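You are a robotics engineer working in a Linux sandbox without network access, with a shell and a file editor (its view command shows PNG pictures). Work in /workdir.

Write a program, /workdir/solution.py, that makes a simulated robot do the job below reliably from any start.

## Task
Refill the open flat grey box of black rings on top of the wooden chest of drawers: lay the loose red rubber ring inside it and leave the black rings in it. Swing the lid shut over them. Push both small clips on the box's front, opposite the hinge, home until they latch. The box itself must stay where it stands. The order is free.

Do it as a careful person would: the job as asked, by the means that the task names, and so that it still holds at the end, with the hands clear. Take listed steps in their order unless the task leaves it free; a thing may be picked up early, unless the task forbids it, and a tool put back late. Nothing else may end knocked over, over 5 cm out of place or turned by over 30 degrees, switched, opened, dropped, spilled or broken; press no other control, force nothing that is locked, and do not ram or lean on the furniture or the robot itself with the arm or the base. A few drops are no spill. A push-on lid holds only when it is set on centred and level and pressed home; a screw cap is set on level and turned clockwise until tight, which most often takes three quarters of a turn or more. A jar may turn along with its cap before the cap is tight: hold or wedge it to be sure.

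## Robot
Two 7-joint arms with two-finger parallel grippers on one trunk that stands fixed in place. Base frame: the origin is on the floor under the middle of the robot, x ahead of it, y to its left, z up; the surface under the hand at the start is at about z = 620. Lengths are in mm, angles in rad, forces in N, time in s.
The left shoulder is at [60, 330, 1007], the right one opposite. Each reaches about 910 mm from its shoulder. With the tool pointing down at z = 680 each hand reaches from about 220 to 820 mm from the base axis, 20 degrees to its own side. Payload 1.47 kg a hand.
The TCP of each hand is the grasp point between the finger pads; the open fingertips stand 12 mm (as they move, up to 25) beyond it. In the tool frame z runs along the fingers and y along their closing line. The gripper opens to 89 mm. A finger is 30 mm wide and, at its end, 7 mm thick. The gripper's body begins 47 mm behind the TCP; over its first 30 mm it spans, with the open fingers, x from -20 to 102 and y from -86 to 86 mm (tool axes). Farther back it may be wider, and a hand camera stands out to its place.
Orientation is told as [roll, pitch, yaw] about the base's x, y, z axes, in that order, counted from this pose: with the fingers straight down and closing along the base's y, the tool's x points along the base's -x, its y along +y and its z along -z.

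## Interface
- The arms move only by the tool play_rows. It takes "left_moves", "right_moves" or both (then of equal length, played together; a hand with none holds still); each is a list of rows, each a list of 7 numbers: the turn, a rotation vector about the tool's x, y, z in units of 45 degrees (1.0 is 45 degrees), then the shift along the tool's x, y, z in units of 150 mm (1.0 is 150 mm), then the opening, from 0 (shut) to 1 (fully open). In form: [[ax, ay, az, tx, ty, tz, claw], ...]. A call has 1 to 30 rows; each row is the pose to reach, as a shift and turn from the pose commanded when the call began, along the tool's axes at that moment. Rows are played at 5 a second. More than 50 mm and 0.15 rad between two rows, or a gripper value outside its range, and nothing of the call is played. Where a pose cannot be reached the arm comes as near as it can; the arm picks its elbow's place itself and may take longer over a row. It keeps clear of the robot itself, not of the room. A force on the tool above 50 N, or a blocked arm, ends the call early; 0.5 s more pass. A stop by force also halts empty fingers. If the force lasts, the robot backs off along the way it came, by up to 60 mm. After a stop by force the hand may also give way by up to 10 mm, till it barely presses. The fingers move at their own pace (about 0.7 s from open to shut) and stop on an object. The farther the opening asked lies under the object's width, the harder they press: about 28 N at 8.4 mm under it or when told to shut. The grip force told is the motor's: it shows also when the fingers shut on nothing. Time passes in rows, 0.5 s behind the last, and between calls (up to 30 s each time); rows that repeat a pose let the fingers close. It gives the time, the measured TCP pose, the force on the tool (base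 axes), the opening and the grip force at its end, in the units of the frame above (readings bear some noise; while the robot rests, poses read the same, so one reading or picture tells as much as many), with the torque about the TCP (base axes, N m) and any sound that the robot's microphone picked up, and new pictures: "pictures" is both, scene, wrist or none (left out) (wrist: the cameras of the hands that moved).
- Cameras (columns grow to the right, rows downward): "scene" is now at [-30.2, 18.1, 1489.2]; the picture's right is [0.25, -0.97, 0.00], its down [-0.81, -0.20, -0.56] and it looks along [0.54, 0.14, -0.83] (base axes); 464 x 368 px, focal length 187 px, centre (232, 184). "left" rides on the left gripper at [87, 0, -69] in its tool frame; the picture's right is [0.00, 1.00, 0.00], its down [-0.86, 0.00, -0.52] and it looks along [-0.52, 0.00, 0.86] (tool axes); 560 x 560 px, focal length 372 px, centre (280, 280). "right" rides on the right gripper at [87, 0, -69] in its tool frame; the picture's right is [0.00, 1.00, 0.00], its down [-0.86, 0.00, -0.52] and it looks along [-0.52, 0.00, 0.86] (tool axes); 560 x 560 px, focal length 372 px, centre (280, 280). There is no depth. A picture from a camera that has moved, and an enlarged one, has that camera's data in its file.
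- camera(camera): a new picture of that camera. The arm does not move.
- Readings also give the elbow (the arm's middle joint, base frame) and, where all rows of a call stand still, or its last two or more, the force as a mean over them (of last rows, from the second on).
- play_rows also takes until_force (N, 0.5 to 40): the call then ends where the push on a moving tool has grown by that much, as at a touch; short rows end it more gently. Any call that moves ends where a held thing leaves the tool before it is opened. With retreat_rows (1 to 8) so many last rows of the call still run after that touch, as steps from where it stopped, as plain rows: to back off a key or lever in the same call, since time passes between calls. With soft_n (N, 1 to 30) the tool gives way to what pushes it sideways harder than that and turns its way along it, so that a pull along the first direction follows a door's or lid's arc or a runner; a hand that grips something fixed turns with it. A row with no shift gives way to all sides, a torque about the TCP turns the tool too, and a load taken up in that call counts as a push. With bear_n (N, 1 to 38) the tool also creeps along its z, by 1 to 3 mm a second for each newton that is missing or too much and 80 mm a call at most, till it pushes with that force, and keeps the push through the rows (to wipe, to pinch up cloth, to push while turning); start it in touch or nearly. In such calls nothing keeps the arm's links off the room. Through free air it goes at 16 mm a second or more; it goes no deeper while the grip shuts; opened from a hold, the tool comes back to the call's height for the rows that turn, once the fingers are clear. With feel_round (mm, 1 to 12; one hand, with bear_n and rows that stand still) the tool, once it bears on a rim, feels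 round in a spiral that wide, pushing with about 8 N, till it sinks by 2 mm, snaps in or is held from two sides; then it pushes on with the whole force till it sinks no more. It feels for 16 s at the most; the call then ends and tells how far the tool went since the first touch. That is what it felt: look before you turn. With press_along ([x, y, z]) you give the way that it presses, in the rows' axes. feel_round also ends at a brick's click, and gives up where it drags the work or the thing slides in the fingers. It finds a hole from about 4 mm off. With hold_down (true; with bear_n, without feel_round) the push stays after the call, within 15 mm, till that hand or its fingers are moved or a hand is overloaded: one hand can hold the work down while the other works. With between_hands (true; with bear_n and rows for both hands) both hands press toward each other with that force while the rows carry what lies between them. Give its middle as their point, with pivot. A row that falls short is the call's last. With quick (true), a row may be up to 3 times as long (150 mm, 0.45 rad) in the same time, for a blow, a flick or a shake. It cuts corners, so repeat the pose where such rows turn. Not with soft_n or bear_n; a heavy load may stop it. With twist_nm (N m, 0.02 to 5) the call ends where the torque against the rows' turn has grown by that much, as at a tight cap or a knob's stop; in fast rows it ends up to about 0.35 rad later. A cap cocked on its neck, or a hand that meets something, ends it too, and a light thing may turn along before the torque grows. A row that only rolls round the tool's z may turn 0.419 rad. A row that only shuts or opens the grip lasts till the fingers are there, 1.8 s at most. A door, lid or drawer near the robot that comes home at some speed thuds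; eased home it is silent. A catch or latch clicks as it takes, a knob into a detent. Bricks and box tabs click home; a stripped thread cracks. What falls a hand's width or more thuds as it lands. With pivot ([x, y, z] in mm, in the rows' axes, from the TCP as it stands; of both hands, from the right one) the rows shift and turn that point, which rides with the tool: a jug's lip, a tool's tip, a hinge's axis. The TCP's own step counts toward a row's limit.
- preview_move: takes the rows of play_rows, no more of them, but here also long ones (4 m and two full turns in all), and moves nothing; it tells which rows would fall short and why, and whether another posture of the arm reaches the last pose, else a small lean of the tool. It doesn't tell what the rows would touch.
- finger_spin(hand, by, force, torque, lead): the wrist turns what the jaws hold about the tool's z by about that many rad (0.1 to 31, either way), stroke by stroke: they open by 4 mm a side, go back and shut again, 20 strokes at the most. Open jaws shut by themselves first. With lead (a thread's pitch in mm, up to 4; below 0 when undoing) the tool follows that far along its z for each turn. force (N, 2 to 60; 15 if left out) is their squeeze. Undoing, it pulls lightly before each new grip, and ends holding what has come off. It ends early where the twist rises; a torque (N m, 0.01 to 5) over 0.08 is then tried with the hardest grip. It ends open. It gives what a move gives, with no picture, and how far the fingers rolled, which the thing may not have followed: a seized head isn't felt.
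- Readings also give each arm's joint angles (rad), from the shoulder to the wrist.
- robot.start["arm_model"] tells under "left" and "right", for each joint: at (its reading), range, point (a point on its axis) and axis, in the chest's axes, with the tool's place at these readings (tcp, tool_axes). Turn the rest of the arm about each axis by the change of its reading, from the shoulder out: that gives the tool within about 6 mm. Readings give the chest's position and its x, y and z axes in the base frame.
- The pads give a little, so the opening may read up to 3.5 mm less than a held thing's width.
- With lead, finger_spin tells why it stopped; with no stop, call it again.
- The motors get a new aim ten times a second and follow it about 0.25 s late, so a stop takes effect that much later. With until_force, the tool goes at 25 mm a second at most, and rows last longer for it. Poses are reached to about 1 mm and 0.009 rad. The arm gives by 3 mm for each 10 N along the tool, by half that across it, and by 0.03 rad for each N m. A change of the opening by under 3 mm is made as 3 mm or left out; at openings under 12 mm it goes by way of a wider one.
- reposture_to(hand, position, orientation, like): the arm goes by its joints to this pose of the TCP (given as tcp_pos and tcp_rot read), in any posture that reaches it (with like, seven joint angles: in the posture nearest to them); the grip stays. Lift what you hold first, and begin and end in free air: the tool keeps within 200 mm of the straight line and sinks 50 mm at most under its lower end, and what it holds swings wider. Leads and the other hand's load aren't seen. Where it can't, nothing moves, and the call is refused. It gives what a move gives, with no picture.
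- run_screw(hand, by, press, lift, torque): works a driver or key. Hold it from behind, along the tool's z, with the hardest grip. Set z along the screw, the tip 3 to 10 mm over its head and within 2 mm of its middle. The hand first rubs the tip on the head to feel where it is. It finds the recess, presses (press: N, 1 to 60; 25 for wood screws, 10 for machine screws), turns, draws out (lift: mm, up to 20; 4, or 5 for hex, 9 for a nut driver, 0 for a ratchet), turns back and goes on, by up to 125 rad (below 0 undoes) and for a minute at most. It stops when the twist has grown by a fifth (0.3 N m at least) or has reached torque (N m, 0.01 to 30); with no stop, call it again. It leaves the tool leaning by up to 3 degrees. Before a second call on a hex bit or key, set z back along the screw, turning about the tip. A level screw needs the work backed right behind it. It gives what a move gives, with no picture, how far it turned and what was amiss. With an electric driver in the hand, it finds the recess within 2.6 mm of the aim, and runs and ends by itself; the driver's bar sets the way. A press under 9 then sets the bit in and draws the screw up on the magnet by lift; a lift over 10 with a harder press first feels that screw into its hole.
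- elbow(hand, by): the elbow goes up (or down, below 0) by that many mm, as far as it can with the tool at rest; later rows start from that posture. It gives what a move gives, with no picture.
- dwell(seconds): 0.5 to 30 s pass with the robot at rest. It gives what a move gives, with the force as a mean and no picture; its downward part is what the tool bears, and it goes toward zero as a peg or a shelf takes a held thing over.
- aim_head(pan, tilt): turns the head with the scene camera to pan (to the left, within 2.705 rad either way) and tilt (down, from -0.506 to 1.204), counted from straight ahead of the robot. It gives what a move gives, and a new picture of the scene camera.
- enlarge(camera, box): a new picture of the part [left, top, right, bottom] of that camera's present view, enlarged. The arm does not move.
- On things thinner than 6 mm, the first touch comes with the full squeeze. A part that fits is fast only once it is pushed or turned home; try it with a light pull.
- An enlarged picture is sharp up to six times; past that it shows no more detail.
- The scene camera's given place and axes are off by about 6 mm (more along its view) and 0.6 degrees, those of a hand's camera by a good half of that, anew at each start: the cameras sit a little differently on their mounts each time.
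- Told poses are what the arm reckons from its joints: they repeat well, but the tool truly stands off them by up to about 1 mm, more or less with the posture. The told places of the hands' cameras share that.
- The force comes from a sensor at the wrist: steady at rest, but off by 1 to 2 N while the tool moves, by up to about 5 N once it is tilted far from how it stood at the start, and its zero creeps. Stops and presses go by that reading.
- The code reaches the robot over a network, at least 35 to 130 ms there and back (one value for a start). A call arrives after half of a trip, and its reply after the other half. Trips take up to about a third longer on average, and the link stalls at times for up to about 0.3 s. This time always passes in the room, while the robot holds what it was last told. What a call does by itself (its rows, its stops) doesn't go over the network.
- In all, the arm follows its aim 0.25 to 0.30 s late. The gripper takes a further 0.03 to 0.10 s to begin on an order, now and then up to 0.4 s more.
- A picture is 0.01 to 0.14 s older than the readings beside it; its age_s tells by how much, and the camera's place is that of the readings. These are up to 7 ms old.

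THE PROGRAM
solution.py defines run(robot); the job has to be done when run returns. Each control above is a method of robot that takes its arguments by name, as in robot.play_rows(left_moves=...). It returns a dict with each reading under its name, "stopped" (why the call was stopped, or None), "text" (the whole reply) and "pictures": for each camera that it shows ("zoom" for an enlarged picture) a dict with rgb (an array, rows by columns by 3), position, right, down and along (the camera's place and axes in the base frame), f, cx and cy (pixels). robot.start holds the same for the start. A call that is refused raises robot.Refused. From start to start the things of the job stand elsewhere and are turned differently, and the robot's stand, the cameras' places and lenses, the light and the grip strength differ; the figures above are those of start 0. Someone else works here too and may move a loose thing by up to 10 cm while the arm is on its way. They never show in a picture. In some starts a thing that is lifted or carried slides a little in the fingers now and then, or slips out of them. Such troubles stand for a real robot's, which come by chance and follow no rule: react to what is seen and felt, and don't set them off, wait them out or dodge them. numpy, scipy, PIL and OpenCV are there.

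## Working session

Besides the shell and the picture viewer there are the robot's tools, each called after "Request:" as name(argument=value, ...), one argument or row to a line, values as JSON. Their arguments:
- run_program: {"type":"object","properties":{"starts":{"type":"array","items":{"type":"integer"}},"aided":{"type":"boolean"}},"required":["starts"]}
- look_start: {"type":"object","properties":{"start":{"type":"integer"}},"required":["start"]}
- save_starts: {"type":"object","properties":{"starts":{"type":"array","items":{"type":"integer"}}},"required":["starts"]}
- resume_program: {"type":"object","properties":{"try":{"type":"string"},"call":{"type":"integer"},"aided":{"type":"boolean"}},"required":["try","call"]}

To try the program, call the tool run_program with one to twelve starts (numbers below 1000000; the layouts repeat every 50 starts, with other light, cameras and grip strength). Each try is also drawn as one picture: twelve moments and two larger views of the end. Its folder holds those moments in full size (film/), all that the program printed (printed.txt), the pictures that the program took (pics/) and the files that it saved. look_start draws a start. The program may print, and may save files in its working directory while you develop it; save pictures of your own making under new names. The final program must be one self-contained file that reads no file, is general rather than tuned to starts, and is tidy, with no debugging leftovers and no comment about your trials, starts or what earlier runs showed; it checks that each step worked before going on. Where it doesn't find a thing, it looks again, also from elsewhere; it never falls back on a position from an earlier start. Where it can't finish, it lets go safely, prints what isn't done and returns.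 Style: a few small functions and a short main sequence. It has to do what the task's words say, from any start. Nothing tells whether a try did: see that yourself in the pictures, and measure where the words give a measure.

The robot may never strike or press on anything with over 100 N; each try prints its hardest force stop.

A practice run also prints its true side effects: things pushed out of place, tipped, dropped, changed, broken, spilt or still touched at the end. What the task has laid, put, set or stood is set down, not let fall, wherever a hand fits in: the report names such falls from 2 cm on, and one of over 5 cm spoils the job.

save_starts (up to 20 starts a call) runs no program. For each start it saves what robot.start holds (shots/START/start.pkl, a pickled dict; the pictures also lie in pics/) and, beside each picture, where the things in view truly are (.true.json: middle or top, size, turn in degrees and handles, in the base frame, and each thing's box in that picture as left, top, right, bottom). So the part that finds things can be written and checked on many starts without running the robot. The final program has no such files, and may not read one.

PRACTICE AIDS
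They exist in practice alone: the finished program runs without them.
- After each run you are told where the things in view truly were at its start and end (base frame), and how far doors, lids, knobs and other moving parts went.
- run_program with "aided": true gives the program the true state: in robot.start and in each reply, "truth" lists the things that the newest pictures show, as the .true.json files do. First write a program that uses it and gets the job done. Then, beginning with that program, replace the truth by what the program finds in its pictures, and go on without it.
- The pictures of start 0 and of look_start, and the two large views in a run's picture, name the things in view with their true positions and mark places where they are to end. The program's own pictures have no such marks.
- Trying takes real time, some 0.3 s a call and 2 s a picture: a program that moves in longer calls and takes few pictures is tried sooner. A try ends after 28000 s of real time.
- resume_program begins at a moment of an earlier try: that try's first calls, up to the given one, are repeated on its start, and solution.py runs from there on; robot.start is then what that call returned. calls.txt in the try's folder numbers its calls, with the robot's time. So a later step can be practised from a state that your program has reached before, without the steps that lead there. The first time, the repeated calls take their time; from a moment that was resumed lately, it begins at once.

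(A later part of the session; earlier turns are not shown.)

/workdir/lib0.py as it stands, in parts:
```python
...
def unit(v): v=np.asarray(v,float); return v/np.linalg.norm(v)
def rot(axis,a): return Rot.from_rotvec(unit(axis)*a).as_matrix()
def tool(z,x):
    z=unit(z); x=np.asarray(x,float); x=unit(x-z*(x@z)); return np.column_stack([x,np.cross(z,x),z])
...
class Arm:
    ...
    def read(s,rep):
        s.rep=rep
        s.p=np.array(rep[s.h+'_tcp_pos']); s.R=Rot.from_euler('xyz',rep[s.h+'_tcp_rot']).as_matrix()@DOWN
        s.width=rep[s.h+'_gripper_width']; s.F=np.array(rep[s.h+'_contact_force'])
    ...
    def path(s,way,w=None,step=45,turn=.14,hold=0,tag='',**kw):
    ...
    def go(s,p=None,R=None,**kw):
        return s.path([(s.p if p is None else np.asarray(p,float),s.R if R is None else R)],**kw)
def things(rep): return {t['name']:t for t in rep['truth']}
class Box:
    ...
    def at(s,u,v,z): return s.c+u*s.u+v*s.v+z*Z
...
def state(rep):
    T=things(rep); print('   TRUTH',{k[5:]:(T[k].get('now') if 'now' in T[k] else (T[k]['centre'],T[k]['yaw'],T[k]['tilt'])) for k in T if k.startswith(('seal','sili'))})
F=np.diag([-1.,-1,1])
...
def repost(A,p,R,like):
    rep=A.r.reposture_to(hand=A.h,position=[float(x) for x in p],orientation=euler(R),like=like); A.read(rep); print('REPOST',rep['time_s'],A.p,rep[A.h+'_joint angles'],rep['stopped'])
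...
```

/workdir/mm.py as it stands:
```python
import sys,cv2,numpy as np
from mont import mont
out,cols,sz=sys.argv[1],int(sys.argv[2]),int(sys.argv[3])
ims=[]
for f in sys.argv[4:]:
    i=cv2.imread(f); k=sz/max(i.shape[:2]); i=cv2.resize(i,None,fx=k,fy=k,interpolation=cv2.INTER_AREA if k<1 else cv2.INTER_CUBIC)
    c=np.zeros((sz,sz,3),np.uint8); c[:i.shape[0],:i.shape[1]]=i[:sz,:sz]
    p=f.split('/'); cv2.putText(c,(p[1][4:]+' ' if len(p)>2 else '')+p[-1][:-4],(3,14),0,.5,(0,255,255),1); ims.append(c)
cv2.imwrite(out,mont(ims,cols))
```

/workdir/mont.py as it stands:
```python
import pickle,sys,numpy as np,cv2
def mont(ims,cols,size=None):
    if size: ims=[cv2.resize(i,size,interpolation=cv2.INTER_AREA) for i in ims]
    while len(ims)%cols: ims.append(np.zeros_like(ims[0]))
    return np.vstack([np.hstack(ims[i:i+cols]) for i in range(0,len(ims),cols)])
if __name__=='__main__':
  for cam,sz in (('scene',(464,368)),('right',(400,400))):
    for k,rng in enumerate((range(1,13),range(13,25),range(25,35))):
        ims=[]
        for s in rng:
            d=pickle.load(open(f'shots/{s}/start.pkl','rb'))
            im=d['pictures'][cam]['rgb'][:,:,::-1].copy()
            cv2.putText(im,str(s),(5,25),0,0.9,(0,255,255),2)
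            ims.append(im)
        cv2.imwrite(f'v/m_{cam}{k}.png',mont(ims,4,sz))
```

Request:
resume_program(
  try="runs/007_start11",
  call=23,
  aided=true,
)

```text
start 11: the program ran to its end; ended at 99 s after 41 calls; force stops 0; side effects: seal box lid is still touched; picture: runs/008_start11/film.png
truly, at the start (base frame, mm): silicone seal middle [354.0, 47.0, 623.0], turned -122.0 degrees; seal box middle [619.0, 0.0, 640.0], turned -120.0 degrees; seal box lid middle [821.0, -116.0, 803.0], turned to 110.0 degrees (shut 0.0, open 110.0); seal box left clip middle [499.0, 139.0, 664.0], turned to 30.0 degrees (shut 0.0, open 80.0); seal box right clip middle [439.0, 35.0, 664.0], turned to 30.0 degrees (shut 0.0, open 80.0); cap middle [419.0, -270.0, 749.0], turned 140.0 degrees
truly, at the end (base frame, mm): silicone seal middle [354.0, 47.0, 623.0], turned -122.0 degrees; seal box middle [607.0, 12.0, 640.0], turned -119.0 degrees; seal box lid middle [607.0, 12.0, 681.0], turned to -0.0 degrees (shut 0.0, open 110.0); seal box left clip middle [495.0, 142.0, 668.0], turned to 0.0 degrees (shut 0.0, open 80.0); seal box right clip middle [437.0, 36.0, 668.0], turned to 0.0 degrees (shut 0.0, open 80.0); top sheet stock chest drawer middle [541.0, -30.0, 532.0], slid to 0.0 (shut 0.0, open 613.0); ear defenders middle [419.0, 300.0, 661.0], turned 160.0 degrees; second sheet stock chest drawer middle [541.0, -30.0, 431.0], slid to 0.0 (shut 0.0, open 613.0); reagent bottle middle [419.0, -270.0, 688.0], turned 140.0 degrees; cap middle [419.0, -270.0, 749.0], turned 140.0 degrees; third sheet stock chest drawer middle [541.0, -30.0, 330.0], slid to 0.0 (shut 0.0, open 613.0)
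truly, parts that move: seal box lid turns from 0 (shut) to 110 (open) degrees: 110 at the start, -0 to 110 on the way, -0 at the end; seal box left clip turns from 0 (shut) to 80 (open) degrees: 30 at the start, 0 to 30.1 on the way, 0 at the end; seal box right clip turns from 0 (shut) to 80 (open) degrees: 30 at the start, -0 to 30.1 on the way, 0 at the end; counting scale pan slides from -3 (shut) to 14 (open) mm: 0 at the start, 0 to 0 on the way, 0 at the end; battery charger switch turns from 0 (shut) to 90 (open) degrees: 0 at the start, 0 to 0 on the way, 0 at the end; counting scale switch turns from 0 (shut) to 90 (open) degrees: -0 at the start, -0 to -0 on the way, -0 at the end; top sheet stock chest drawer slides from 0 (shut) to 613 (open) mm: 0 at the start, 0 to 0 on the way, 0 at the end; second sheet stock chest drawer slides from 0 (shut) to 613 (open) mm: 0 at the start, 0 to 0 on the way, 0 at the end
 right clip': 0.0}
-178 left t 92.4 p [498.3 149.3 691.6] err [-1.5  1.3 -0.4] 0.005 F [-10.5   8.6   4.4] T [0.03, -0.01, 0.06] w 0.0 22.2 q [2.567, -0.934, -2.187, 2.103, -1.166, 0.798, -2.513] stop  []
   RF [-2.3, -5.0, 28.6] [661.8, 60.7, 710.6] Lu -180.0 -13.4
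   TRUTH {'one seal': ([354.0, 47.0, 623.0], -122.0, 0), 'box': ([623.0, 11.0, 640.0], -120.0, 0), 'box lid': -0.0, 'box left clip': -0.0, 'box right clip': 0.0}
-175 left t 93.6 p [500.5 147.9 691.7] err [-1.9  1.4 -0.3] 0.007 F [-13.7  11.3   4.4] T [0.01, -0.02, 0.08] w 0.0 21.3 q [2.574, -0.939, -2.185, 2.089, -1.161, 0.806, -2.517] stop  []
   RF [3.1, -4.4, 27.7] [664.4, 59.4, 710.4] Lu -177.4 -17.5
   TRUTH {'one seal': ([354.0, 47.0, 623.0], -122.0, 0), 'box': ([626.0, 9.0, 640.0], -120.0, 0), 'box lid': -0.0, 'box left clip': -0.0, 'box right clip': 0.0}
-172 left t 94.8 p [503.5 145.2 691.9] err [-1.5  0.2 -0.1] 0.002 F [-17.7  13.5   7.2] T [0.12, 0.13, 0.08] w 0.0 21.8 q [2.581, -0.944, -2.187, 2.08, -1.164, 0.806, -2.517] stop  []
   RF [4.8, -7.9, 29.5] [667.4, 57.5, 710.4] Lu -173.5 -22.1
   TRUTH {'one seal': ([354.0, 47.0, 623.0], -122.0, 0), 'box': ([629.0, 7.0, 640.0], -119.0, 0), 'box lid': -0.0, 'box left clip': -0.0, 'box right clip': 0.0}
-169 left t 96.0 p [505.9 143.5 692.1] err [-1.7  0.   0.1] 0.004 F [-20.1  14.2   8.5] T [0.04, 0.14, 0.08] w 0.0 21.7 q [2.587, -0.951, -2.185, 2.068, -1.161, 0.812, -2.522] stop  []
   RF [9.2, -7.8, 28.4] [669.3, 56.1, 710.6] Lu -170.5 -24.5
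   TRUTH {'one seal': ([354.0, 47.0, 623.0], -122.0, 0), 'box': ([632.0, 6.0, 640.0], -119.0, 0), 'box lid': -0.0, 'box left clip': -0.0, 'box right clip': 0.0}
 left t 96.9 p [477.1 160.3 693.2] err [ 9.3 -6.2  1.2] 0.029 F [ 0.  -0.6 -0.2] T [0.1, 0.0, 0.02] w 0.0 22.7 q [2.506, -0.873, -2.189, 2.215, -1.21, 0.71, -2.475] stop  []
   TRUTH {'one seal': ([354.0, 47.0, 623.0], -122.0, 0), 'box': ([632.0, 6.0, 640.0], -119.0, 0), 'box lid': -0.0, 'box left clip': 0.0, 'box right clip': 0.0}
 left t 98.2 p [455.7 173.7 819.6] err [ 0.9 -0.3 -0.4] 0.005 F [ 0.  -0.6  0. ] T [0.09, -0.01, 0.01] w 0.0 22.7 q [2.128, -0.632, -1.717, 2.337, -0.848, 0.901, -2.677] stop  []
   TRUTH {'one seal': ([354.0, 47.0, 623.0], -122.0, 0), 'box': ([632.0, 6.0, 640.0], -119.0, 0), 'box lid': -0.0, 'box left clip': 0.0, 'box right clip': 0.0}
 right t 99.0 p [643.8  63.4 710.6] err [-10.2   4.4 -19.4] 0.015 F [4.8 0.9 8.6] T [-0.01, -0.2, 0.03] w 0.0 22.7 q [0.534, 1.237, 0.133, 0.836, -0.145, 1.091, 1.169] stop  []
```

```bash
cd /workdir; sed -E "s/T \[[^]]*\] //; s/stop  \[\]//; s/'one seal[^)]*\), //; s/box (left|right) clip/\1/g; s/w 0.0 [0-9.]* //" runs/008_start11/printed.txt | awk '/^-[0-9]/{sub(/q \[[^]]*\]/,""); sub(/p \[.*F/,"F"); printf "%s",$0; next} /RF/{printf "%s",$0; next} {print}' | cut -c1-260; ls runs/008_start11/pics | grep png | tr '\n' ' '
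```

```text
 right t 43.5 p [542.4 -15.2 871.2] err [ 0.4 -0.2  1.2] 0.005 F [ 0.3  0.1 -0.1] q [0.377, 0.456, 0.234, 1.73, -0.122, 0.967, 1.185] 
 right t 45.0 p [593.  -45.  729.5] err [-1.  -0.  -0.5] 0.006 F [ 0.1  0.  -0.2] q [0.351, 0.784, 0.164, 1.634, -0.168, 0.742, 1.119] 
 right t 46.8 p [594.4 -45.  710.6] err [ 0.4 -0.  20.6] 0.006 F [0.  0.  0.7] q [0.358, 0.826, 0.155, 1.62, -0.173, 0.71, 1.122] stop stopped in row 6 (right hand): the force on the tool changed []
lid top 66.38717726237655
 right t 49.4 p [598.8 -42.2 710.3] err [ 4.4  2.8 -0.3] 0.017 F [-7.7 -5.3 29. ] q [0.358, 0.838, 0.155, 1.602, -0.173, 0.705, 1.112] 
   TRUTH {'box': ([627.0, 9.0, 640.0], -120.0, 0), 'box lid': -0.0, 'left': 30.0, 'right': 30.1}
 left t 52.0 p [394.3  71.5 869.6] err [-0.5  1.5 -0.4] 0.009 F [0.  0.  0.3] q [2.203, -0.206, -1.524, 2.346, -0.284, 0.834, -2.787] 
 left t 54.2 p [408.9  60.6 691.8] err [ 1.1 -1.9 -0.2] 0.004 F [-0.3  0.3  0.2] q [2.841, -0.794, -2.26, 2.239, -1.119, 0.654, -2.241] 
-202 left t 55.8 F [-0.1  0.2 -0.1]     RF [-7.5, -5.1, 29.0] [598.9, -42.2, 710.3] Lu -201.6 -0.2   TRUTH {'box': ([627.0, 9.0, 640.0], -120.0, 0), 'box lid': -0.0, 'left': 30.1, 'right': 30.1}
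-199 left t 56.8 F [-0.8  0.9  0. ]     RF [-7.7, -5.2, 29.0] [598.9, -42.2, 710.3] Lu -199.0 -1.1   TRUTH {'box': ([627.0, 9.0, 640.0], -120.0, 0), 'box lid': -0.0, 'left': 30.1, 'right': 29.8}
-196 left t 58.0 F [-0.8  0.4 -0.2]     RF [-7.7, -5.0, 28.9] [598.9, -42.2, 710.3] Lu -195.8 -0.9   TRUTH {'box': ([627.0, 9.0, 640.0], -120.0, 0), 'box lid': -0.0, 'left': 30.1, 'right': 25.6}
-193 left t 59.0 F [-1.1  0.1  0.4]     RF [-7.6, -5.0, 28.8] [598.9, -42.2, 710.3] Lu -194.6 -1.0   TRUTH {'box': ([627.0, 9.0, 640.0], -120.0, 0), 'box lid': -0.0, 'left': 30.1, 'right': 23.4}
-190 left t 60.2 F [-0.7  0.2 -0.2]     RF [-7.8, -5.1, 28.8] [598.9, -42.1, 710.3] Lu -188.6 -0.7   TRUTH {'box': ([628.0, 9.0, 640.0], -120.0, 0), 'box lid': -0.0, 'left': 30.1, 'right': 16.1}
-187 left t 61.2 F [-0.3  0.3  0.4]     RF [-7.6, -5.0, 28.8] [598.9, -42.1, 710.3] Lu -187.0 -0.4   TRUTH {'box': ([628.0, 9.0, 640.0], -120.0, 0), 'box lid': -0.0, 'left': 30.1, 'right': 14.2}
-184 left t 62.4 F [-0.6  0.2  0. ]     RF [-7.6, -5.1, 28.9] [599.0, -42.1, 710.3] Lu -184.4 -0.6   TRUTH {'box': ([628.0, 9.0, 640.0], -120.0, 0), 'box lid': -0.0, 'left': 30.1, 'right': 10.5}
-181 left t 63.6 F [-0.6  0.3 -0.2]     RF [-7.6, -5.0, 28.9] [599.0, -42.1, 710.3] Lu -180.8 -0.7   TRUTH {'box': ([628.0, 9.0, 640.0], -120.0, 0), 'box lid': -0.0, 'left': 30.1, 'right': 6.1}
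-178 left t 64.6 F [-4.   3.6  2.2]     RF [-7.4, -5.0, 28.6] [599.0, -42.1, 710.3] Lu -180.2 -5.3   TRUTH {'box': ([628.0, 9.0, 640.0], -120.0, 0), 'box lid': -0.0, 'left': 30.1, 'right': 5.2}
-175 left t 65.8 F [-6.   5.7  3.3]     RF [-3.6, -4.7, 29.5] [601.9, -42.5, 710.3] Lu -176.7 -8.0   TRUTH {'box': ([630.0, 9.0, 640.0], -120.0, 0), 'box lid': -0.0, 'left': 30.1, 'right': 4.7}
-172 left t 67.0 F [-8.8  8.7  4.1]     RF [-3.4, -4.6, 29.4] [602.0, -42.5, 710.2] Lu -173.5 -12.0   TRUTH {'box': ([630.0, 9.0, 640.0], -120.0, 0), 'box lid': -0.0, 'left': 30.1, 'right': 1.0}
-169 left t 68.2 F [-7.9  7.5  3.1]  stop  ['heard: click']   RF [2.3, -5.2, 28.3] [605.3, -44.6, 710.5] Lu -168.9 -10.6   TRUTH {'box': ([634.0, 8.0, 640.0], -119.0, 0), 'box lid': -0.0, 'left': 30.1, 'right': -0.0}
 left t 69.6 p [411.9  59.7 693. ] err [ 4.1 -2.8  1. ] 0.008 F [-0.3  0.   0.2] q [2.794, -0.841, -2.21, 2.227, -1.168, 0.702, -2.22] 
   TRUTH {'box': ([634.0, 8.0, 640.0], -119.0, 0), 'box lid': -0.0, 'left': 30.1, 'right': 0.0}
 left t 70.8 p [394.3  70.3 819.5] err [-0.5  0.3 -0.5] 0.008 F [ 0.  -0.1 -0.1] q [2.405, -0.59, -1.724, 2.353, -0.808, 0.864, -2.424] 
   TRUTH {'box': ([634.0, 8.0, 640.0], -119.0, 0), 'box lid': -0.0, 'left': 30.1, 'right': 0.0}
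 right t 71.6 p [585.1 -43.8 710.6] err [ -8.9   1.2 -19.4] 0.014 F [1.5 0.6 3.8] q [0.37, 0.812, 0.152, 1.644, -0.171, 0.712, 1.131] 
 right t 73.6 p [652.2  57.6 725.8] err [-1.8 -1.4 -4.2] 0.007 F [ 0.1 -0.1  0.1] q [0.517, 1.222, 0.143, 0.822, -0.148, 1.112, 1.154] 
 right t 75.3 p [654.7  59.  710.7] err [ 0.7  0.  20.7] 0.008 F [-0.1 -0.4  0.7] q [0.524, 1.276, 0.138, 0.764, -0.147, 1.115, 1.15] stop stopped in row 6 (right hand): the force on the tool changed []
lid top 66.48717726237658
 right t 77.9 p [657.4  61.2 710.4] err [ 2.7  2.2 -0.3] 0.015 F [-11.1  -6.6  29.8] q [0.524, 1.29, 0.138, 0.745, -0.145, 1.108, 1.148] 
   TRUTH {'box': ([618.0, 11.0, 640.0], -120.0, 0), 'box lid': -0.0, 'left': 30.1, 'right': 0.0}
 left t 79.9 p [454.9 174.  869.7] err [ 0.1  0.  -0.3] 0.003 F [0.  0.  0.1] q [1.995, -0.644, -1.52, 2.299, -0.768, 1.037, -2.719] 
 left t 81.3 p [467.  167.  691.4] err [-0.8  0.5 -0.6] 0.004 F [-0.2 -0.3  0.3] q [2.499, -0.86, -2.187, 2.234, -1.194, 0.733, -2.48] 
-202 left t 83.2 F [-0.9 -0.1  0.1]     RF [-8.8, -5.6, 28.9] [657.8, 61.6, 710.5] Lu -201.3 -0.7   TRUTH {'box': ([619.0, 12.0, 640.0], -120.0, 0), 'box lid': -0.0, 'left': 20.8, 'right': 0.0}
-199 left t 84.2 F [-0.8  0.2  0.4]     RF [-8.7, -5.5, 28.8] [657.8, 61.6, 710.5] Lu -199.1 -0.8   TRUTH {'box': ([619.0, 12.0, 640.0], -120.0, 0), 'box lid': -0.0, 'left': 17.9, 'right': 0.0}
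-196 left t 85.4 F [-0.9  0.2  0.4]     RF [-8.6, -5.4, 28.9] [657.8, 61.6, 710.5] Lu -196.2 -0.9   TRUTH {'box': ([619.0, 12.0, 640.0], -120.0, 0), 'box lid': -0.0, 'left': 14.0, 'right': 0.0}
-193 left t 86.6 F [-0.9  0.  -0.1]     RF [-8.7, -5.7, 28.8] [657.8, 61.6, 710.5] Lu -193.4 -0.8   TRUTH {'box': ([619.0, 12.0, 640.0], -120.0, 0), 'box lid': -0.0, 'left': 10.5, 'right': 0.0}
-190 left t 87.8 F [-0.5  0.3  0.3]     RF [-8.4, -5.5, 28.8] [657.8, 61.6, 710.5] Lu -189.5 -0.6   TRUTH {'box': ([619.0, 12.0, 640.0], -120.0, 0), 'box lid': -0.0, 'left': 6.0, 'right': 0.0}
-187 left t 88.8 F [-3.3  3.   1.5]     RF [-8.3, -5.4, 28.6] [657.9, 61.6, 710.5] Lu -188.7 -4.4   TRUTH {'box': ([619.0, 12.0, 640.0], -120.0, 0), 'box lid': -0.0, 'left': 5.1, 'right': 0.0}
-184 left t 90.0 F [-6.7  5.3  3.5]     RF [-3.9, -4.7, 28.5] [660.6, 61.3, 710.5] Lu -185.4 -8.5   TRUTH {'box': ([622.0, 11.0, 640.0], -120.0, 0), 'box lid': -0.0, 'left': 4.3, 'right': 0.0}
-181 left t 91.2 F [-7.6  5.8  2.7]  stop  ['heard: click']   RF [-3.5, -4.4, 28.2] [660.7, 61.3, 710.5] Lu -182.0 -9.5   TRUTH {'box': ([622.0, 11.0, 640.0], -120.0, 0), 'box lid': -0.0, 'left': 0.0, 'right': 0.0}
-178 left t 92.4 F [-10.5   8.6   4.4]     RF [-2.3, -5.0, 28.6] [661.8, 60.7, 710.6] Lu -180.0 -13.4   TRUTH {'box': ([623.0, 11.0, 640.0], -120.0, 0), 'box lid': -0.0, 'left': -0.0, 'right': 0.0}
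-175 left t 93.6 F [-13.7  11.3   4.4]     RF [3.1, -4.4, 27.7] [664.4, 59.4, 710.4] Lu -177.4 -17.5   TRUTH {'box': ([626.0, 9.0, 640.0], -120.0, 0), 'box lid': -0.0, 'left': -0.0, 'right': 0.0}
-172 left t 94.8 F [-17.7  13.5   7.2]     RF [4.8, -7.9, 29.5] [667.4, 57.5, 710.4] Lu -173.5 -22.1   TRUTH {'box': ([629.0, 7.0, 640.0], -119.0, 0), 'box lid': -0.0, 'left': -0.0, 'right': 0.0}
-169 left t 96.0 F [-20.1  14.2   8.5]     RF [9.2, -7.8, 28.4] [669.3, 56.1, 710.6] Lu -170.5 -24.5   TRUTH {'box': ([632.0, 6.0, 640.0], -119.0, 0), 'box lid': -0.0, 'left': -0.0, 'right': 0.0}
 left t 96.9 p [477.1 160.3 693.2] err [ 9.3 -6.2  1.2] 0.029 F [ 0.  -0.6 -0.2] q [2.506, -0.873, -2.189, 2.215, -1.21, 0.71, -2.475] 
   TRUTH {'box': ([632.0, 6.0, 640.0], -119.0, 0), 'box lid': -0.0, 'left': 0.0, 'right': 0.0}
 left t 98.2 p [455.7 173.7 819.6] err [ 0.9 -0.3 -0.4] 0.005 F [ 0.  -0.6  0. ] q [2.128, -0.632, -1.717, 2.337, -0.848, 0.901, -2.677] 
   TRUTH {'box': ([632.0, 6.0, 640.0], -119.0, 0), 'box lid': -0.0, 'left': 0.0, 'right': 0.0}
 right t 99.0 p [643.8  63.4 710.6] err [-10.2   4.4 -19.4] 0.015 F [4.8 0.9 8.6] q [0.534, 1.237, 0.133, 0.836, -0.145, 1.091, 1.169] 
029_right.png 029_scene.png 030_right.png 030_scene.png 033_scene.png 034_left.png 035_left.png 035_scene.png 036_left.png 037_left.png 038_left.png 039_left.png 040_left.png 042_left.png 043_left.png 044_left.png 045_left.png 046_left.png 048_left.png 049_left.png 050_left.png 050_scene.png 051_left.png 051_scene.png 055_scene.png 056_left.png 057_left.png 057_scene.png 058_left.png 059_left.png 060_left.png 061_left.png 063_left.png 064_left.png 065_left.png 066_left.png 067_left.png 069_left.png 070_left.png 071_left.png 072_left.png 072_scene.png 073_left.png 073_scene.png 
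```

```bash
cd /workdir; python3 mm.py v/a.png 4 420 runs/008_start11/pics/{029_right,030_right,034_left,035_left,035_scene,049_left,051_left,057_scene,056_left,072_left,073_left,073_scene}.png
```

```text
(no output)
```

View /workdir/v/a.png

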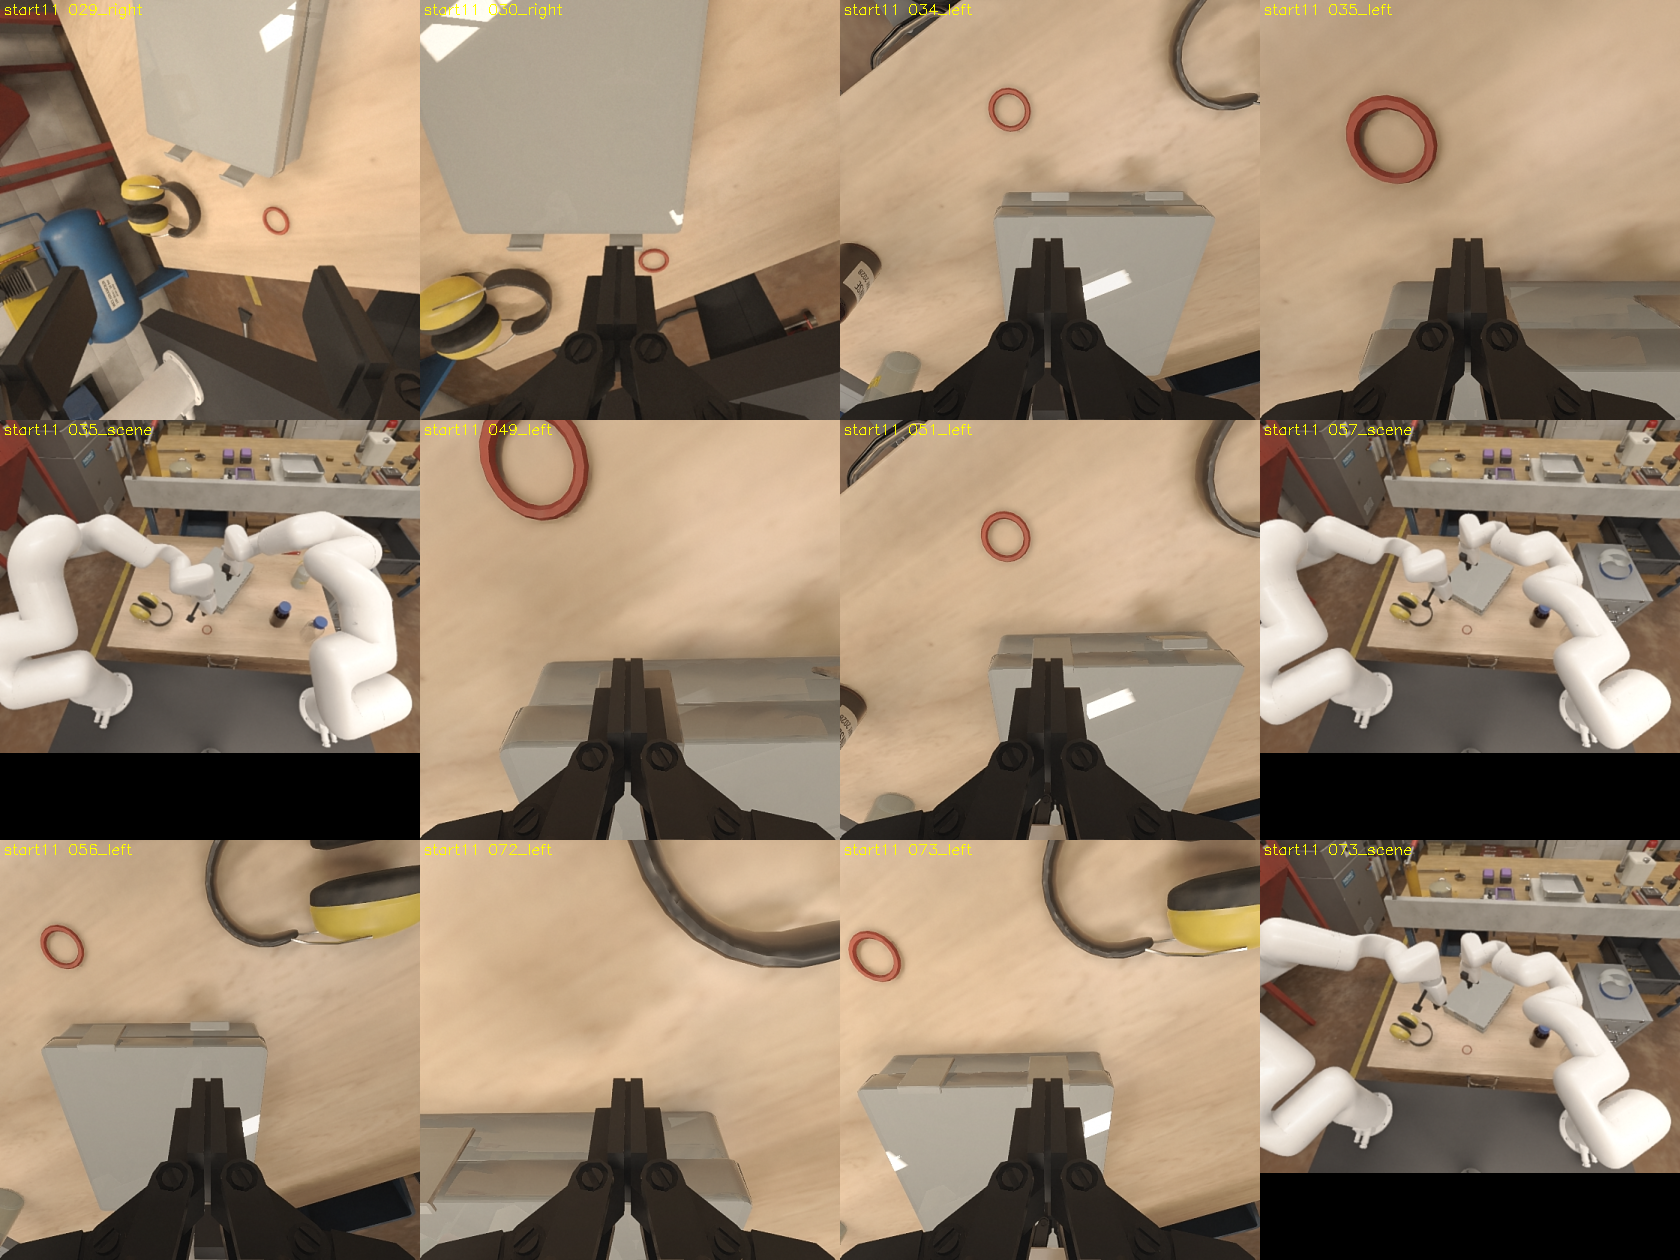

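```bash
cd /workdir; cat > e1.py <<'E'
def down(p,sh,spin,lean):
    rad=unit([p[0]-sh[0],p[1]-sh[1],0]); s=-np.sign(sh[1])
    return rot(np.cross(rad,Z),lean)@tool(-Z,rot(Z,-s*spin)@rad)
def run(robot):
    T=things(robot.start); B=Box(T)
    L=Arm(robot,'left'); R=Arm(robot,'right')
    SR=np.array([60,-330,1007.]); SL=np.array([60,330,1007.])
    p=B.at(-40,-60,300)
    repost(R,p,down(p,SR,0,.3),[.5,.4,0,1.7,0,1.1,0])
    p=B.at(-260,60,330)
    QL=tool(-Z,B.v)
    repost(L,p,QL,[.5,0,0,2,0,1.7,1.57])
    L.go(w=0); R.go(w=0)
    for v,mode in ((-60,'own'),(60,'bear')):
        c=B.at(0,v,66); Q=down(c,SR,0,.5); rad=unit((c-SR)*[1,1,0])
        R.go(c-24*Q[:,2]+40*Z,Q); F0=R.F.copy()
        R.go(c-24*Q[:,2]-10*Z,Q,until_force=3,step=5)
        p0=R.p.copy(); tot=np.zeros(3)
        if mode=='own':
            for k in range(7):
                d=(.25 if k==0 else .4)*(R.F-F0-(30*Z+5*B.u)); tot+=d
                state(R.go(R.p+d,step=3,hold=1,pictures='scene',tag='press'))
            print('total',tot,tot@rad)
        else:
            tot=-8*rad-4*B.u
            state(R.go(R.p+tot,step=2,hold=6,bear_n=30,hold_down=True,press_along=(Q.T@-Z).tolist(),pictures='scene'))
            tot[2]=-15
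        L.go(B.at(-230,v,250),QL,w=0,pictures='wrist')
        L.go(B.at(-215,v,52+24),QL,pictures='both')
        L.go(B.at(-165,v,52+24),QL,step=4,until_force=4,pictures='wrist')
        for k in range(15):
            rep=L.go(L.p+2*B.u,step=2,hold=1,pictures='wrist',tag='-1')
            print('   RF',rep['right_contact_force'],rep['right_tcp_pos'],'Lu',round((L.p-B.c)@B.u,1),round(L.F@B.u,1)); state(rep)
            if rep['stopped'] or L.F@B.u<-36 or 'click' in rep['text']: break
        state(L.go(L.p-40*B.u,pictures='both'))
        state(L.go(B.at(-230,v,200),QL,pictures='both'))
        R.read(L.rep)
        state(R.path([(R.p-tot,R.R),(R.p-tot+50*Z,R.R)],step=8,pictures='wrist'))
    R.go(B.at(-40,-60,330),pictures='both')
E
cat lib0.py e1.py > solution.py
```

```text
(no output)
```

Request:
resume_program(
  try="runs/007_start11",
  call=23,
  aided=true,
)

```text
start 11: the program ran to its end; ended at 126 s after 54 calls; force stops 0; side effects: none; picture: runs/009_start11/film.png
truly, at the start (base frame, mm): silicone seal middle [354.0, 47.0, 623.0], turned -122.0 degrees; seal box middle [619.0, 0.0, 640.0], turned -120.0 degrees; seal box lid middle [821.0, -116.0, 803.0], turned to 110.0 degrees (shut 0.0, open 110.0); seal box left clip middle [499.0, 139.0, 664.0], turned to 30.0 degrees (shut 0.0, open 80.0); seal box right clip middle [439.0, 35.0, 664.0], turned to 30.0 degrees (shut 0.0, open 80.0); cap middle [419.0, -270.0, 749.0], turned 140.0 degrees
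truly, at the end (base frame, mm): silicone seal middle [354.0, 47.0, 623.0], turned -122.0 degrees; seal box middle [650.0, -3.0, 640.0], turned -118.0 degrees; seal box lid middle [650.0, -3.0, 681.0], turned to -0.0 degrees (shut 0.0, open 110.0); seal box left clip middle [537.0, 126.0, 668.0], turned to 0.0 degrees (shut 0.0, open 80.0); seal box right clip middle [478.0, 22.0, 668.0], turned to 6.0 degrees (shut 0.0, open 80.0); ear defenders middle [419.0, 300.0, 661.0], turned 160.0 degrees; cap middle [419.0, -270.0, 749.0], turned 140.0 degrees; top sheet stock chest drawer middle [541.0, -30.0, 532.0], slid to 0.0 (shut 0.0, open 613.0); reagent bottle middle [419.0, -270.0, 688.0], turned 140.0 degrees; second sheet stock chest drawer middle [541.0, -30.0, 431.0], slid to 0.0 (shut 0.0, open 613.0)
truly, parts that move: seal box lid turns from 0 (shut) to 110 (open) degrees: 110 at the start, -0 to 110 on the way, -0 at the end; seal box left clip turns from 0 (shut) to 80 (open) degrees: 30 at the start, -0 to 30.1 on the way, 0 at the end; seal box right clip turns from 0 (shut) to 80 (open) degrees: 30 at the start, 5.4 to 30.1 on the way, 6 at the end; top sheet stock chest drawer slides from 0 (shut) to 613 (open) mm: 0 at the start, 0 to 0 on the way, 0 at the end; second sheet stock chest drawer slides from 0 (shut) to 613 (open) mm: 0 at the start, 0 to 0 on the way, 0 at the end; third sheet stock chest drawer slides from 0 (shut) to 613 (open) mm: 0 at the start, 0 to 0 on the way, 0 at the end
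[649.0, -3.0, 640.0], -118.0, 0), 'box lid': -0.0, 'box left clip': 4.7, 'box right clip': 6.0}
-1 left t 116.2 p [520.4 135.7 696. ] err [-1.   0.6  0.2] 0.004 F [-7.8  4.3  4.3] T [0.03, 0.03, 0.07] w 0.0 22.6 q [0.162, 0.62, 0.222, 2.087, -0.288, 0.473, 1.644] stop  []
   RF [-1.1, -5.0, 30.0] [644.3, 53.1, 714.6] Lu -154.1 -8.9
   TRUTH {'one seal': ([354.0, 47.0, 623.0], -122.0, 0), 'box': ([649.0, -3.0, 640.0], -118.0, 0), 'box lid': -0.0, 'box left clip': 3.8, 'box right clip': 6.0}
-1 left t 117.2 p [522.5 135.  695.9] err [ 0.4  0.3 -0.1] 0.0 F [-8.8  4.1  4.7] T [0.05, -0.04, 0.06] w 0.0 22.2 q [0.164, 0.623, 0.222, 2.079, -0.286, 0.478, 1.642] stop  []
   RF [-1.2, -5.1, 30.0] [644.3, 53.1, 714.6] Lu -151.9 -9.7
   TRUTH {'one seal': ([354.0, 47.0, 623.0], -122.0, 0), 'box': ([649.0, -3.0, 640.0], -118.0, 0), 'box lid': -0.0, 'box left clip': 1.4, 'box right clip': 6.0}
-1 left t 118.2 p [523.5 134.3 695.8] err [-0.7  0.3 -0.1] 0.001 F [-10.4   5.5   6.9] T [0.07, -0.09, 0.08] w 0.0 22.3 q [0.166, 0.627, 0.22, 2.073, -0.286, 0.48, 1.644] stop  ['heard: click']
   RF [-1.1, -5.0, 29.9] [644.4, 53.1, 714.6] Lu -150.7 -11.8
   TRUTH {'one seal': ([354.0, 47.0, 623.0], -122.0, 0), 'box': ([649.0, -3.0, 640.0], -118.0, 0), 'box lid': -0.0, 'box left clip': -0.0, 'box right clip': 6.0}
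 left t 119.8 p [493.4 151.1 695.2] err [ 4.5 -3.2 -0.6] 0.007 F [-0.2 -0.3  0. ] T [0.05, -0.03, -0.01] w 0.0 22.4 q [0.126, 0.557, 0.234, 2.217, -0.319, 0.401, 1.663] stop  []
   TRUTH {'one seal': ([354.0, 47.0, 623.0], -122.0, 0), 'box': ([649.0, -3.0, 640.0], -118.0, 0), 'box lid': -0.0, 'box left clip': 0.0, 'box right clip': 6.0}
 left t 121.0 p [454.  174.2 819.9] err [-0.8  0.2 -0.1] 0.002 F [-0.1  0.   0.4] T [0.02, -0.02, 0.0] w 0.0 22.8 q [-0.007, 0.105, 0.38, 2.4, -0.061, 0.648, 1.47] stop  []
   TRUTH {'one seal': ([354.0, 47.0, 623.0], -122.0, 0), 'box': ([649.0, -3.0, 640.0], -118.0, 0), 'box lid': -0.0, 'box left clip': 0.0, 'box right clip': 6.0}
 right t 123.7 p [646.4  53.9 752.4] err [ -8.1  -1.6 -27.2] 0.036 F [0. 0. 0.] T [-0.01, -0.01, 0.0] w 0.0 22.0 q [0.422, 0.848, 0.145, 1.658, -0.454, 0.157, 0.344] stop  []
   TRUTH {'one seal': ([354.0, 47.0, 623.0], -122.0, 0), 'box': ([650.0, -3.0, 640.0], -118.0, 0), 'box lid': -0.0, 'box left clip': 0.0, 'box right clip': 6.0}
 right t 125.6 p [559.4 -25.5 950.2] err [ 0.  -0.5  0.2] 0.001 F [-0.1  0.3  0.2] T [-0.06, 0.01, -0.01] w 0.0 22.0 q [0.075, 0.138, 0.473, 2.145, -0.119, 0.375, 0.052] stop  []
```

```bash
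cd /workdir && ls && cat lib0.py && cat e1.py
```

```text
e1.py
e_old.py
kin.py
lib0.py
mm.py
mont.py
pics
pp.sh
runs
shots
solution.py
start0
summ.py
t.py
tools.py
v
import numpy as np, cv2
from scipy.spatial.transform import Rotation as Rot
DOWN=np.diag([-1.,1,-1]); Z=np.array([0,0,1.])
def unit(v): v=np.asarray(v,float); return v/np.linalg.norm(v)
def rot(axis,a): return Rot.from_rotvec(unit(axis)*a).as_matrix()
def tool(z,x):
    z=unit(z); x=np.asarray(x,float); x=unit(x-z*(x@z)); return np.column_stack([x,np.cross(z,x),z])
def tip(w):
    y=35.465-(89-w)/2
    return 12+np.sqrt(55**2-y*y)-42.04
class Arm:
    def __init__(s,robot,hand):
        s.r=robot; s.h=hand; s.read(robot.start); s.w=s.width
    def read(s,rep):
        s.rep=rep
        s.p=np.array(rep[s.h+'_tcp_pos']); s.R=Rot.from_euler('xyz',rep[s.h+'_tcp_rot']).as_matrix()@DOWN
        s.width=rep[s.h+'_gripper_width']; s.F=np.array(rep[s.h+'_contact_force'])
    def steps(s,way,step=45,turn=.14):
        out=[];p,R=s.p,s.R
        for q,Q in way:
            rv=Rot.from_matrix(R.T@Q).as_rotvec()
            n=int(max(1,np.ceil(np.linalg.norm(q-p)/step),np.ceil(np.linalg.norm(rv)/turn)))
            out+=[(p+(q-p)*k/n,R@Rot.from_rotvec(rv*k/n).as_matrix()) for k in range(1,n+1)]
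            p,R=q,Q
        return out
    def rows(s,poses):
        return [[*map(float,Rot.from_matrix(s.R.T@Q).as_rotvec()/(np.pi/4)),*map(float,s.R.T@(q-s.p)/150),float(np.clip(s.w/89,0,1))] for q,Q in poses]
    def path(s,way,w=None,step=45,turn=.14,hold=0,tag='',**kw):
        if w is not None: s.w=w
        poses=s.steps(way,step,turn); poses+=[poses[-1]]*hold
        goal=poses[-1]
        while poses:
            rep=s.r.play_rows(**{s.h+'_moves':s.rows(poses[:30])},**kw); poses=poses[30:]
            s.read(rep)
            extra=[l for l in rep['text'].split('\n') if not l.startswith(('stopped','left_','right_','left joints','right joints','chest','head','time_s'))]
            print(tag,s.h,'t',rep['time_s'],'p',s.p,'err',np.round(s.p-goal[0],1),round(Rot.from_matrix(s.R.T@goal[1]).magnitude(),3),'F',s.F,'T',rep[s.h+'_torque'],'w',s.width,rep[s.h+'_grasp_force'],'q',rep[s.h+'_joint angles'],'stop',(rep['stopped'] or '')[:60],extra)
            if rep['stopped']: break
        return rep
    def go(s,p=None,R=None,**kw):
        return s.path([(s.p if p is None else np.asarray(p,float),s.R if R is None else R)],**kw)
def things(rep): return {t['name']:t for t in rep['truth']}
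class Box:
    def __init__(s,T):
        s.c=np.array(T['seal box']['centre']); s.c[2]=620
        a=np.radians(T['seal box']['yaw']+90)
        s.u=np.array([np.cos(a),np.sin(a),0]); s.v=np.cross(Z,s.u); s.yaw=a
    def at(s,u,v,z): return s.c+u*s.u+v*s.v+z*Z
    def d(s,u,v,z): return u*s.u+v*s.v+z*Z
def view(cam,target,up):
    a=unit(target-cam); dn=unit(-(up-a*(up@a))); rt=np.cross(dn,a)
    C=np.column_stack([rt,dn,a]); Ct=np.column_stack([[0,1,0],unit([-.856,0,-.517]),unit([-.517,0,.856])])
    R=C@Ct.T
    return cam-R@np.array([87,0,-69.]),R
def lidp(B,th,r,v,n):
    th=np.radians(th); return B.at(159-r*np.cos(th)+n*np.sin(th),v,40+r*np.sin(th)+n*np.cos(th))
def fork(B,th,dip,swing):
    th=np.radians(th);dip=np.radians(dip);sw=np.radians(swing)
    z=B.d(np.sin(sw)*np.cos(dip),np.cos(sw)*np.cos(dip),-np.sin(dip))
    return tool(z,B.d(-np.cos(th),0,np.sin(th)))
def state(rep):
    T=things(rep); print('   TRUTH',{k[5:]:(T[k].get('now') if 'now' in T[k] else (T[k]['centre'],T[k]['yaw'],T[k]['tilt'])) for k in T if k.startswith(('seal','sili'))})
F=np.diag([-1.,-1,1])
def euler(R): return Rot.from_matrix(R@DOWN).as_euler('xyz').tolist()
def repost(A,p,R,like):
    rep=A.r.reposture_to(hand=A.h,position=[float(x) for x in p],orientation=euler(R),like=like); A.read(rep); print('REPOST',rep['time_s'],A.p,rep[A.h+'_joint angles'],rep['stopped'])
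def lidpose(B,t,sw0=15,r=270):
    k=np.clip((100-t)/85,0,1)
    Q=fork(B,t,20+25*k,sw0*(1-k))@F
    d=(20+89*max(0,Q[:,1]@B.v))/(Q[:,2]@B.v)
    return lidp(B,t,r,-120,0)-Q@np.array([0,44.5,12-d]),Q
def down(p,sh,spin,lean):
    rad=unit([p[0]-sh[0],p[1]-sh[1],0]); s=-np.sign(sh[1])
    return rot(np.cross(rad,Z),lean)@tool(-Z,rot(Z,-s*spin)@rad)
def run(robot):
    T=things(robot.start); B=Box(T)
    L=Arm(robot,'left'); R=Arm(robot,'right')
    SR=np.array([60,-330,1007.]); SL=np.array([60,330,1007.])
    p=B.at(-40,-60,300)
    repost(R,p,down(p,SR,0,.3),[.5,.4,0,1.7,0,1.1,0])
    p=B.at(-260,60,330)
    QL=tool(-Z,B.v)
    repost(L,p,QL,[.5,0,0,2,0,1.7,1.57])
    L.go(w=0); R.go(w=0)
    for v,mode in ((-60,'own'),(60,'bear')):
        c=B.at(0,v,66); Q=down(c,SR,0,.5); rad=unit((c-SR)*[1,1,0])
        R.go(c-24*Q[:,2]+40*Z,Q); F0=R.F.copy()
        R.go(c-24*Q[:,2]-10*Z,Q,until_force=3,step=5)
        p0=R.p.copy(); tot=np.zeros(3)
        if mode=='own':
            for k in range(7):
                d=(.25 if k==0 else .4)*(R.F-F0-(30*Z+5*B.u)); tot+=d
                state(R.go(R.p+d,step=3,hold=1,pictures='scene',tag='press'))
            print('total',tot,tot@rad)
        else:
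            tot=-8*rad-4*B.u
            state(R.go(R.p+tot,step=2,hold=6,bear_n=30,hold_down=True,press_along=(Q.T@-Z).tolist(),pictures='scene'))
            tot[2]=-15
        L.go(B.at(-230,v,250),QL,w=0,pictures='wrist')
        L.go(B.at(-215,v,52+24),QL,pictures='both')
        L.go(B.at(-165,v,52+24),QL,step=4,until_force=4,pictures='wrist')
        for k in range(15):
            rep=L.go(L.p+2*B.u,step=2,hold=1,pictures='wrist',tag='-1')
            print('   RF',rep['right_contact_force'],rep['right_tcp_pos'],'Lu',round((L.p-B.c)@B.u,1),round(L.F@B.u,1)); state(rep)
            if rep['stopped'] or L.F@B.u<-36 or 'click' in rep['text']: break
        state(L.go(L.p-40*B.u,pictures='both'))
        state(L.go(B.at(-230,v,200),QL,pictures='both'))
        R.read(L.rep)
        state(R.path([(R.p-tot,R.R),(R.p-tot+50*Z,R.R)],step=8,pictures='wrist'))
    R.go(B.at(-40,-60,330),pictures='both')
```

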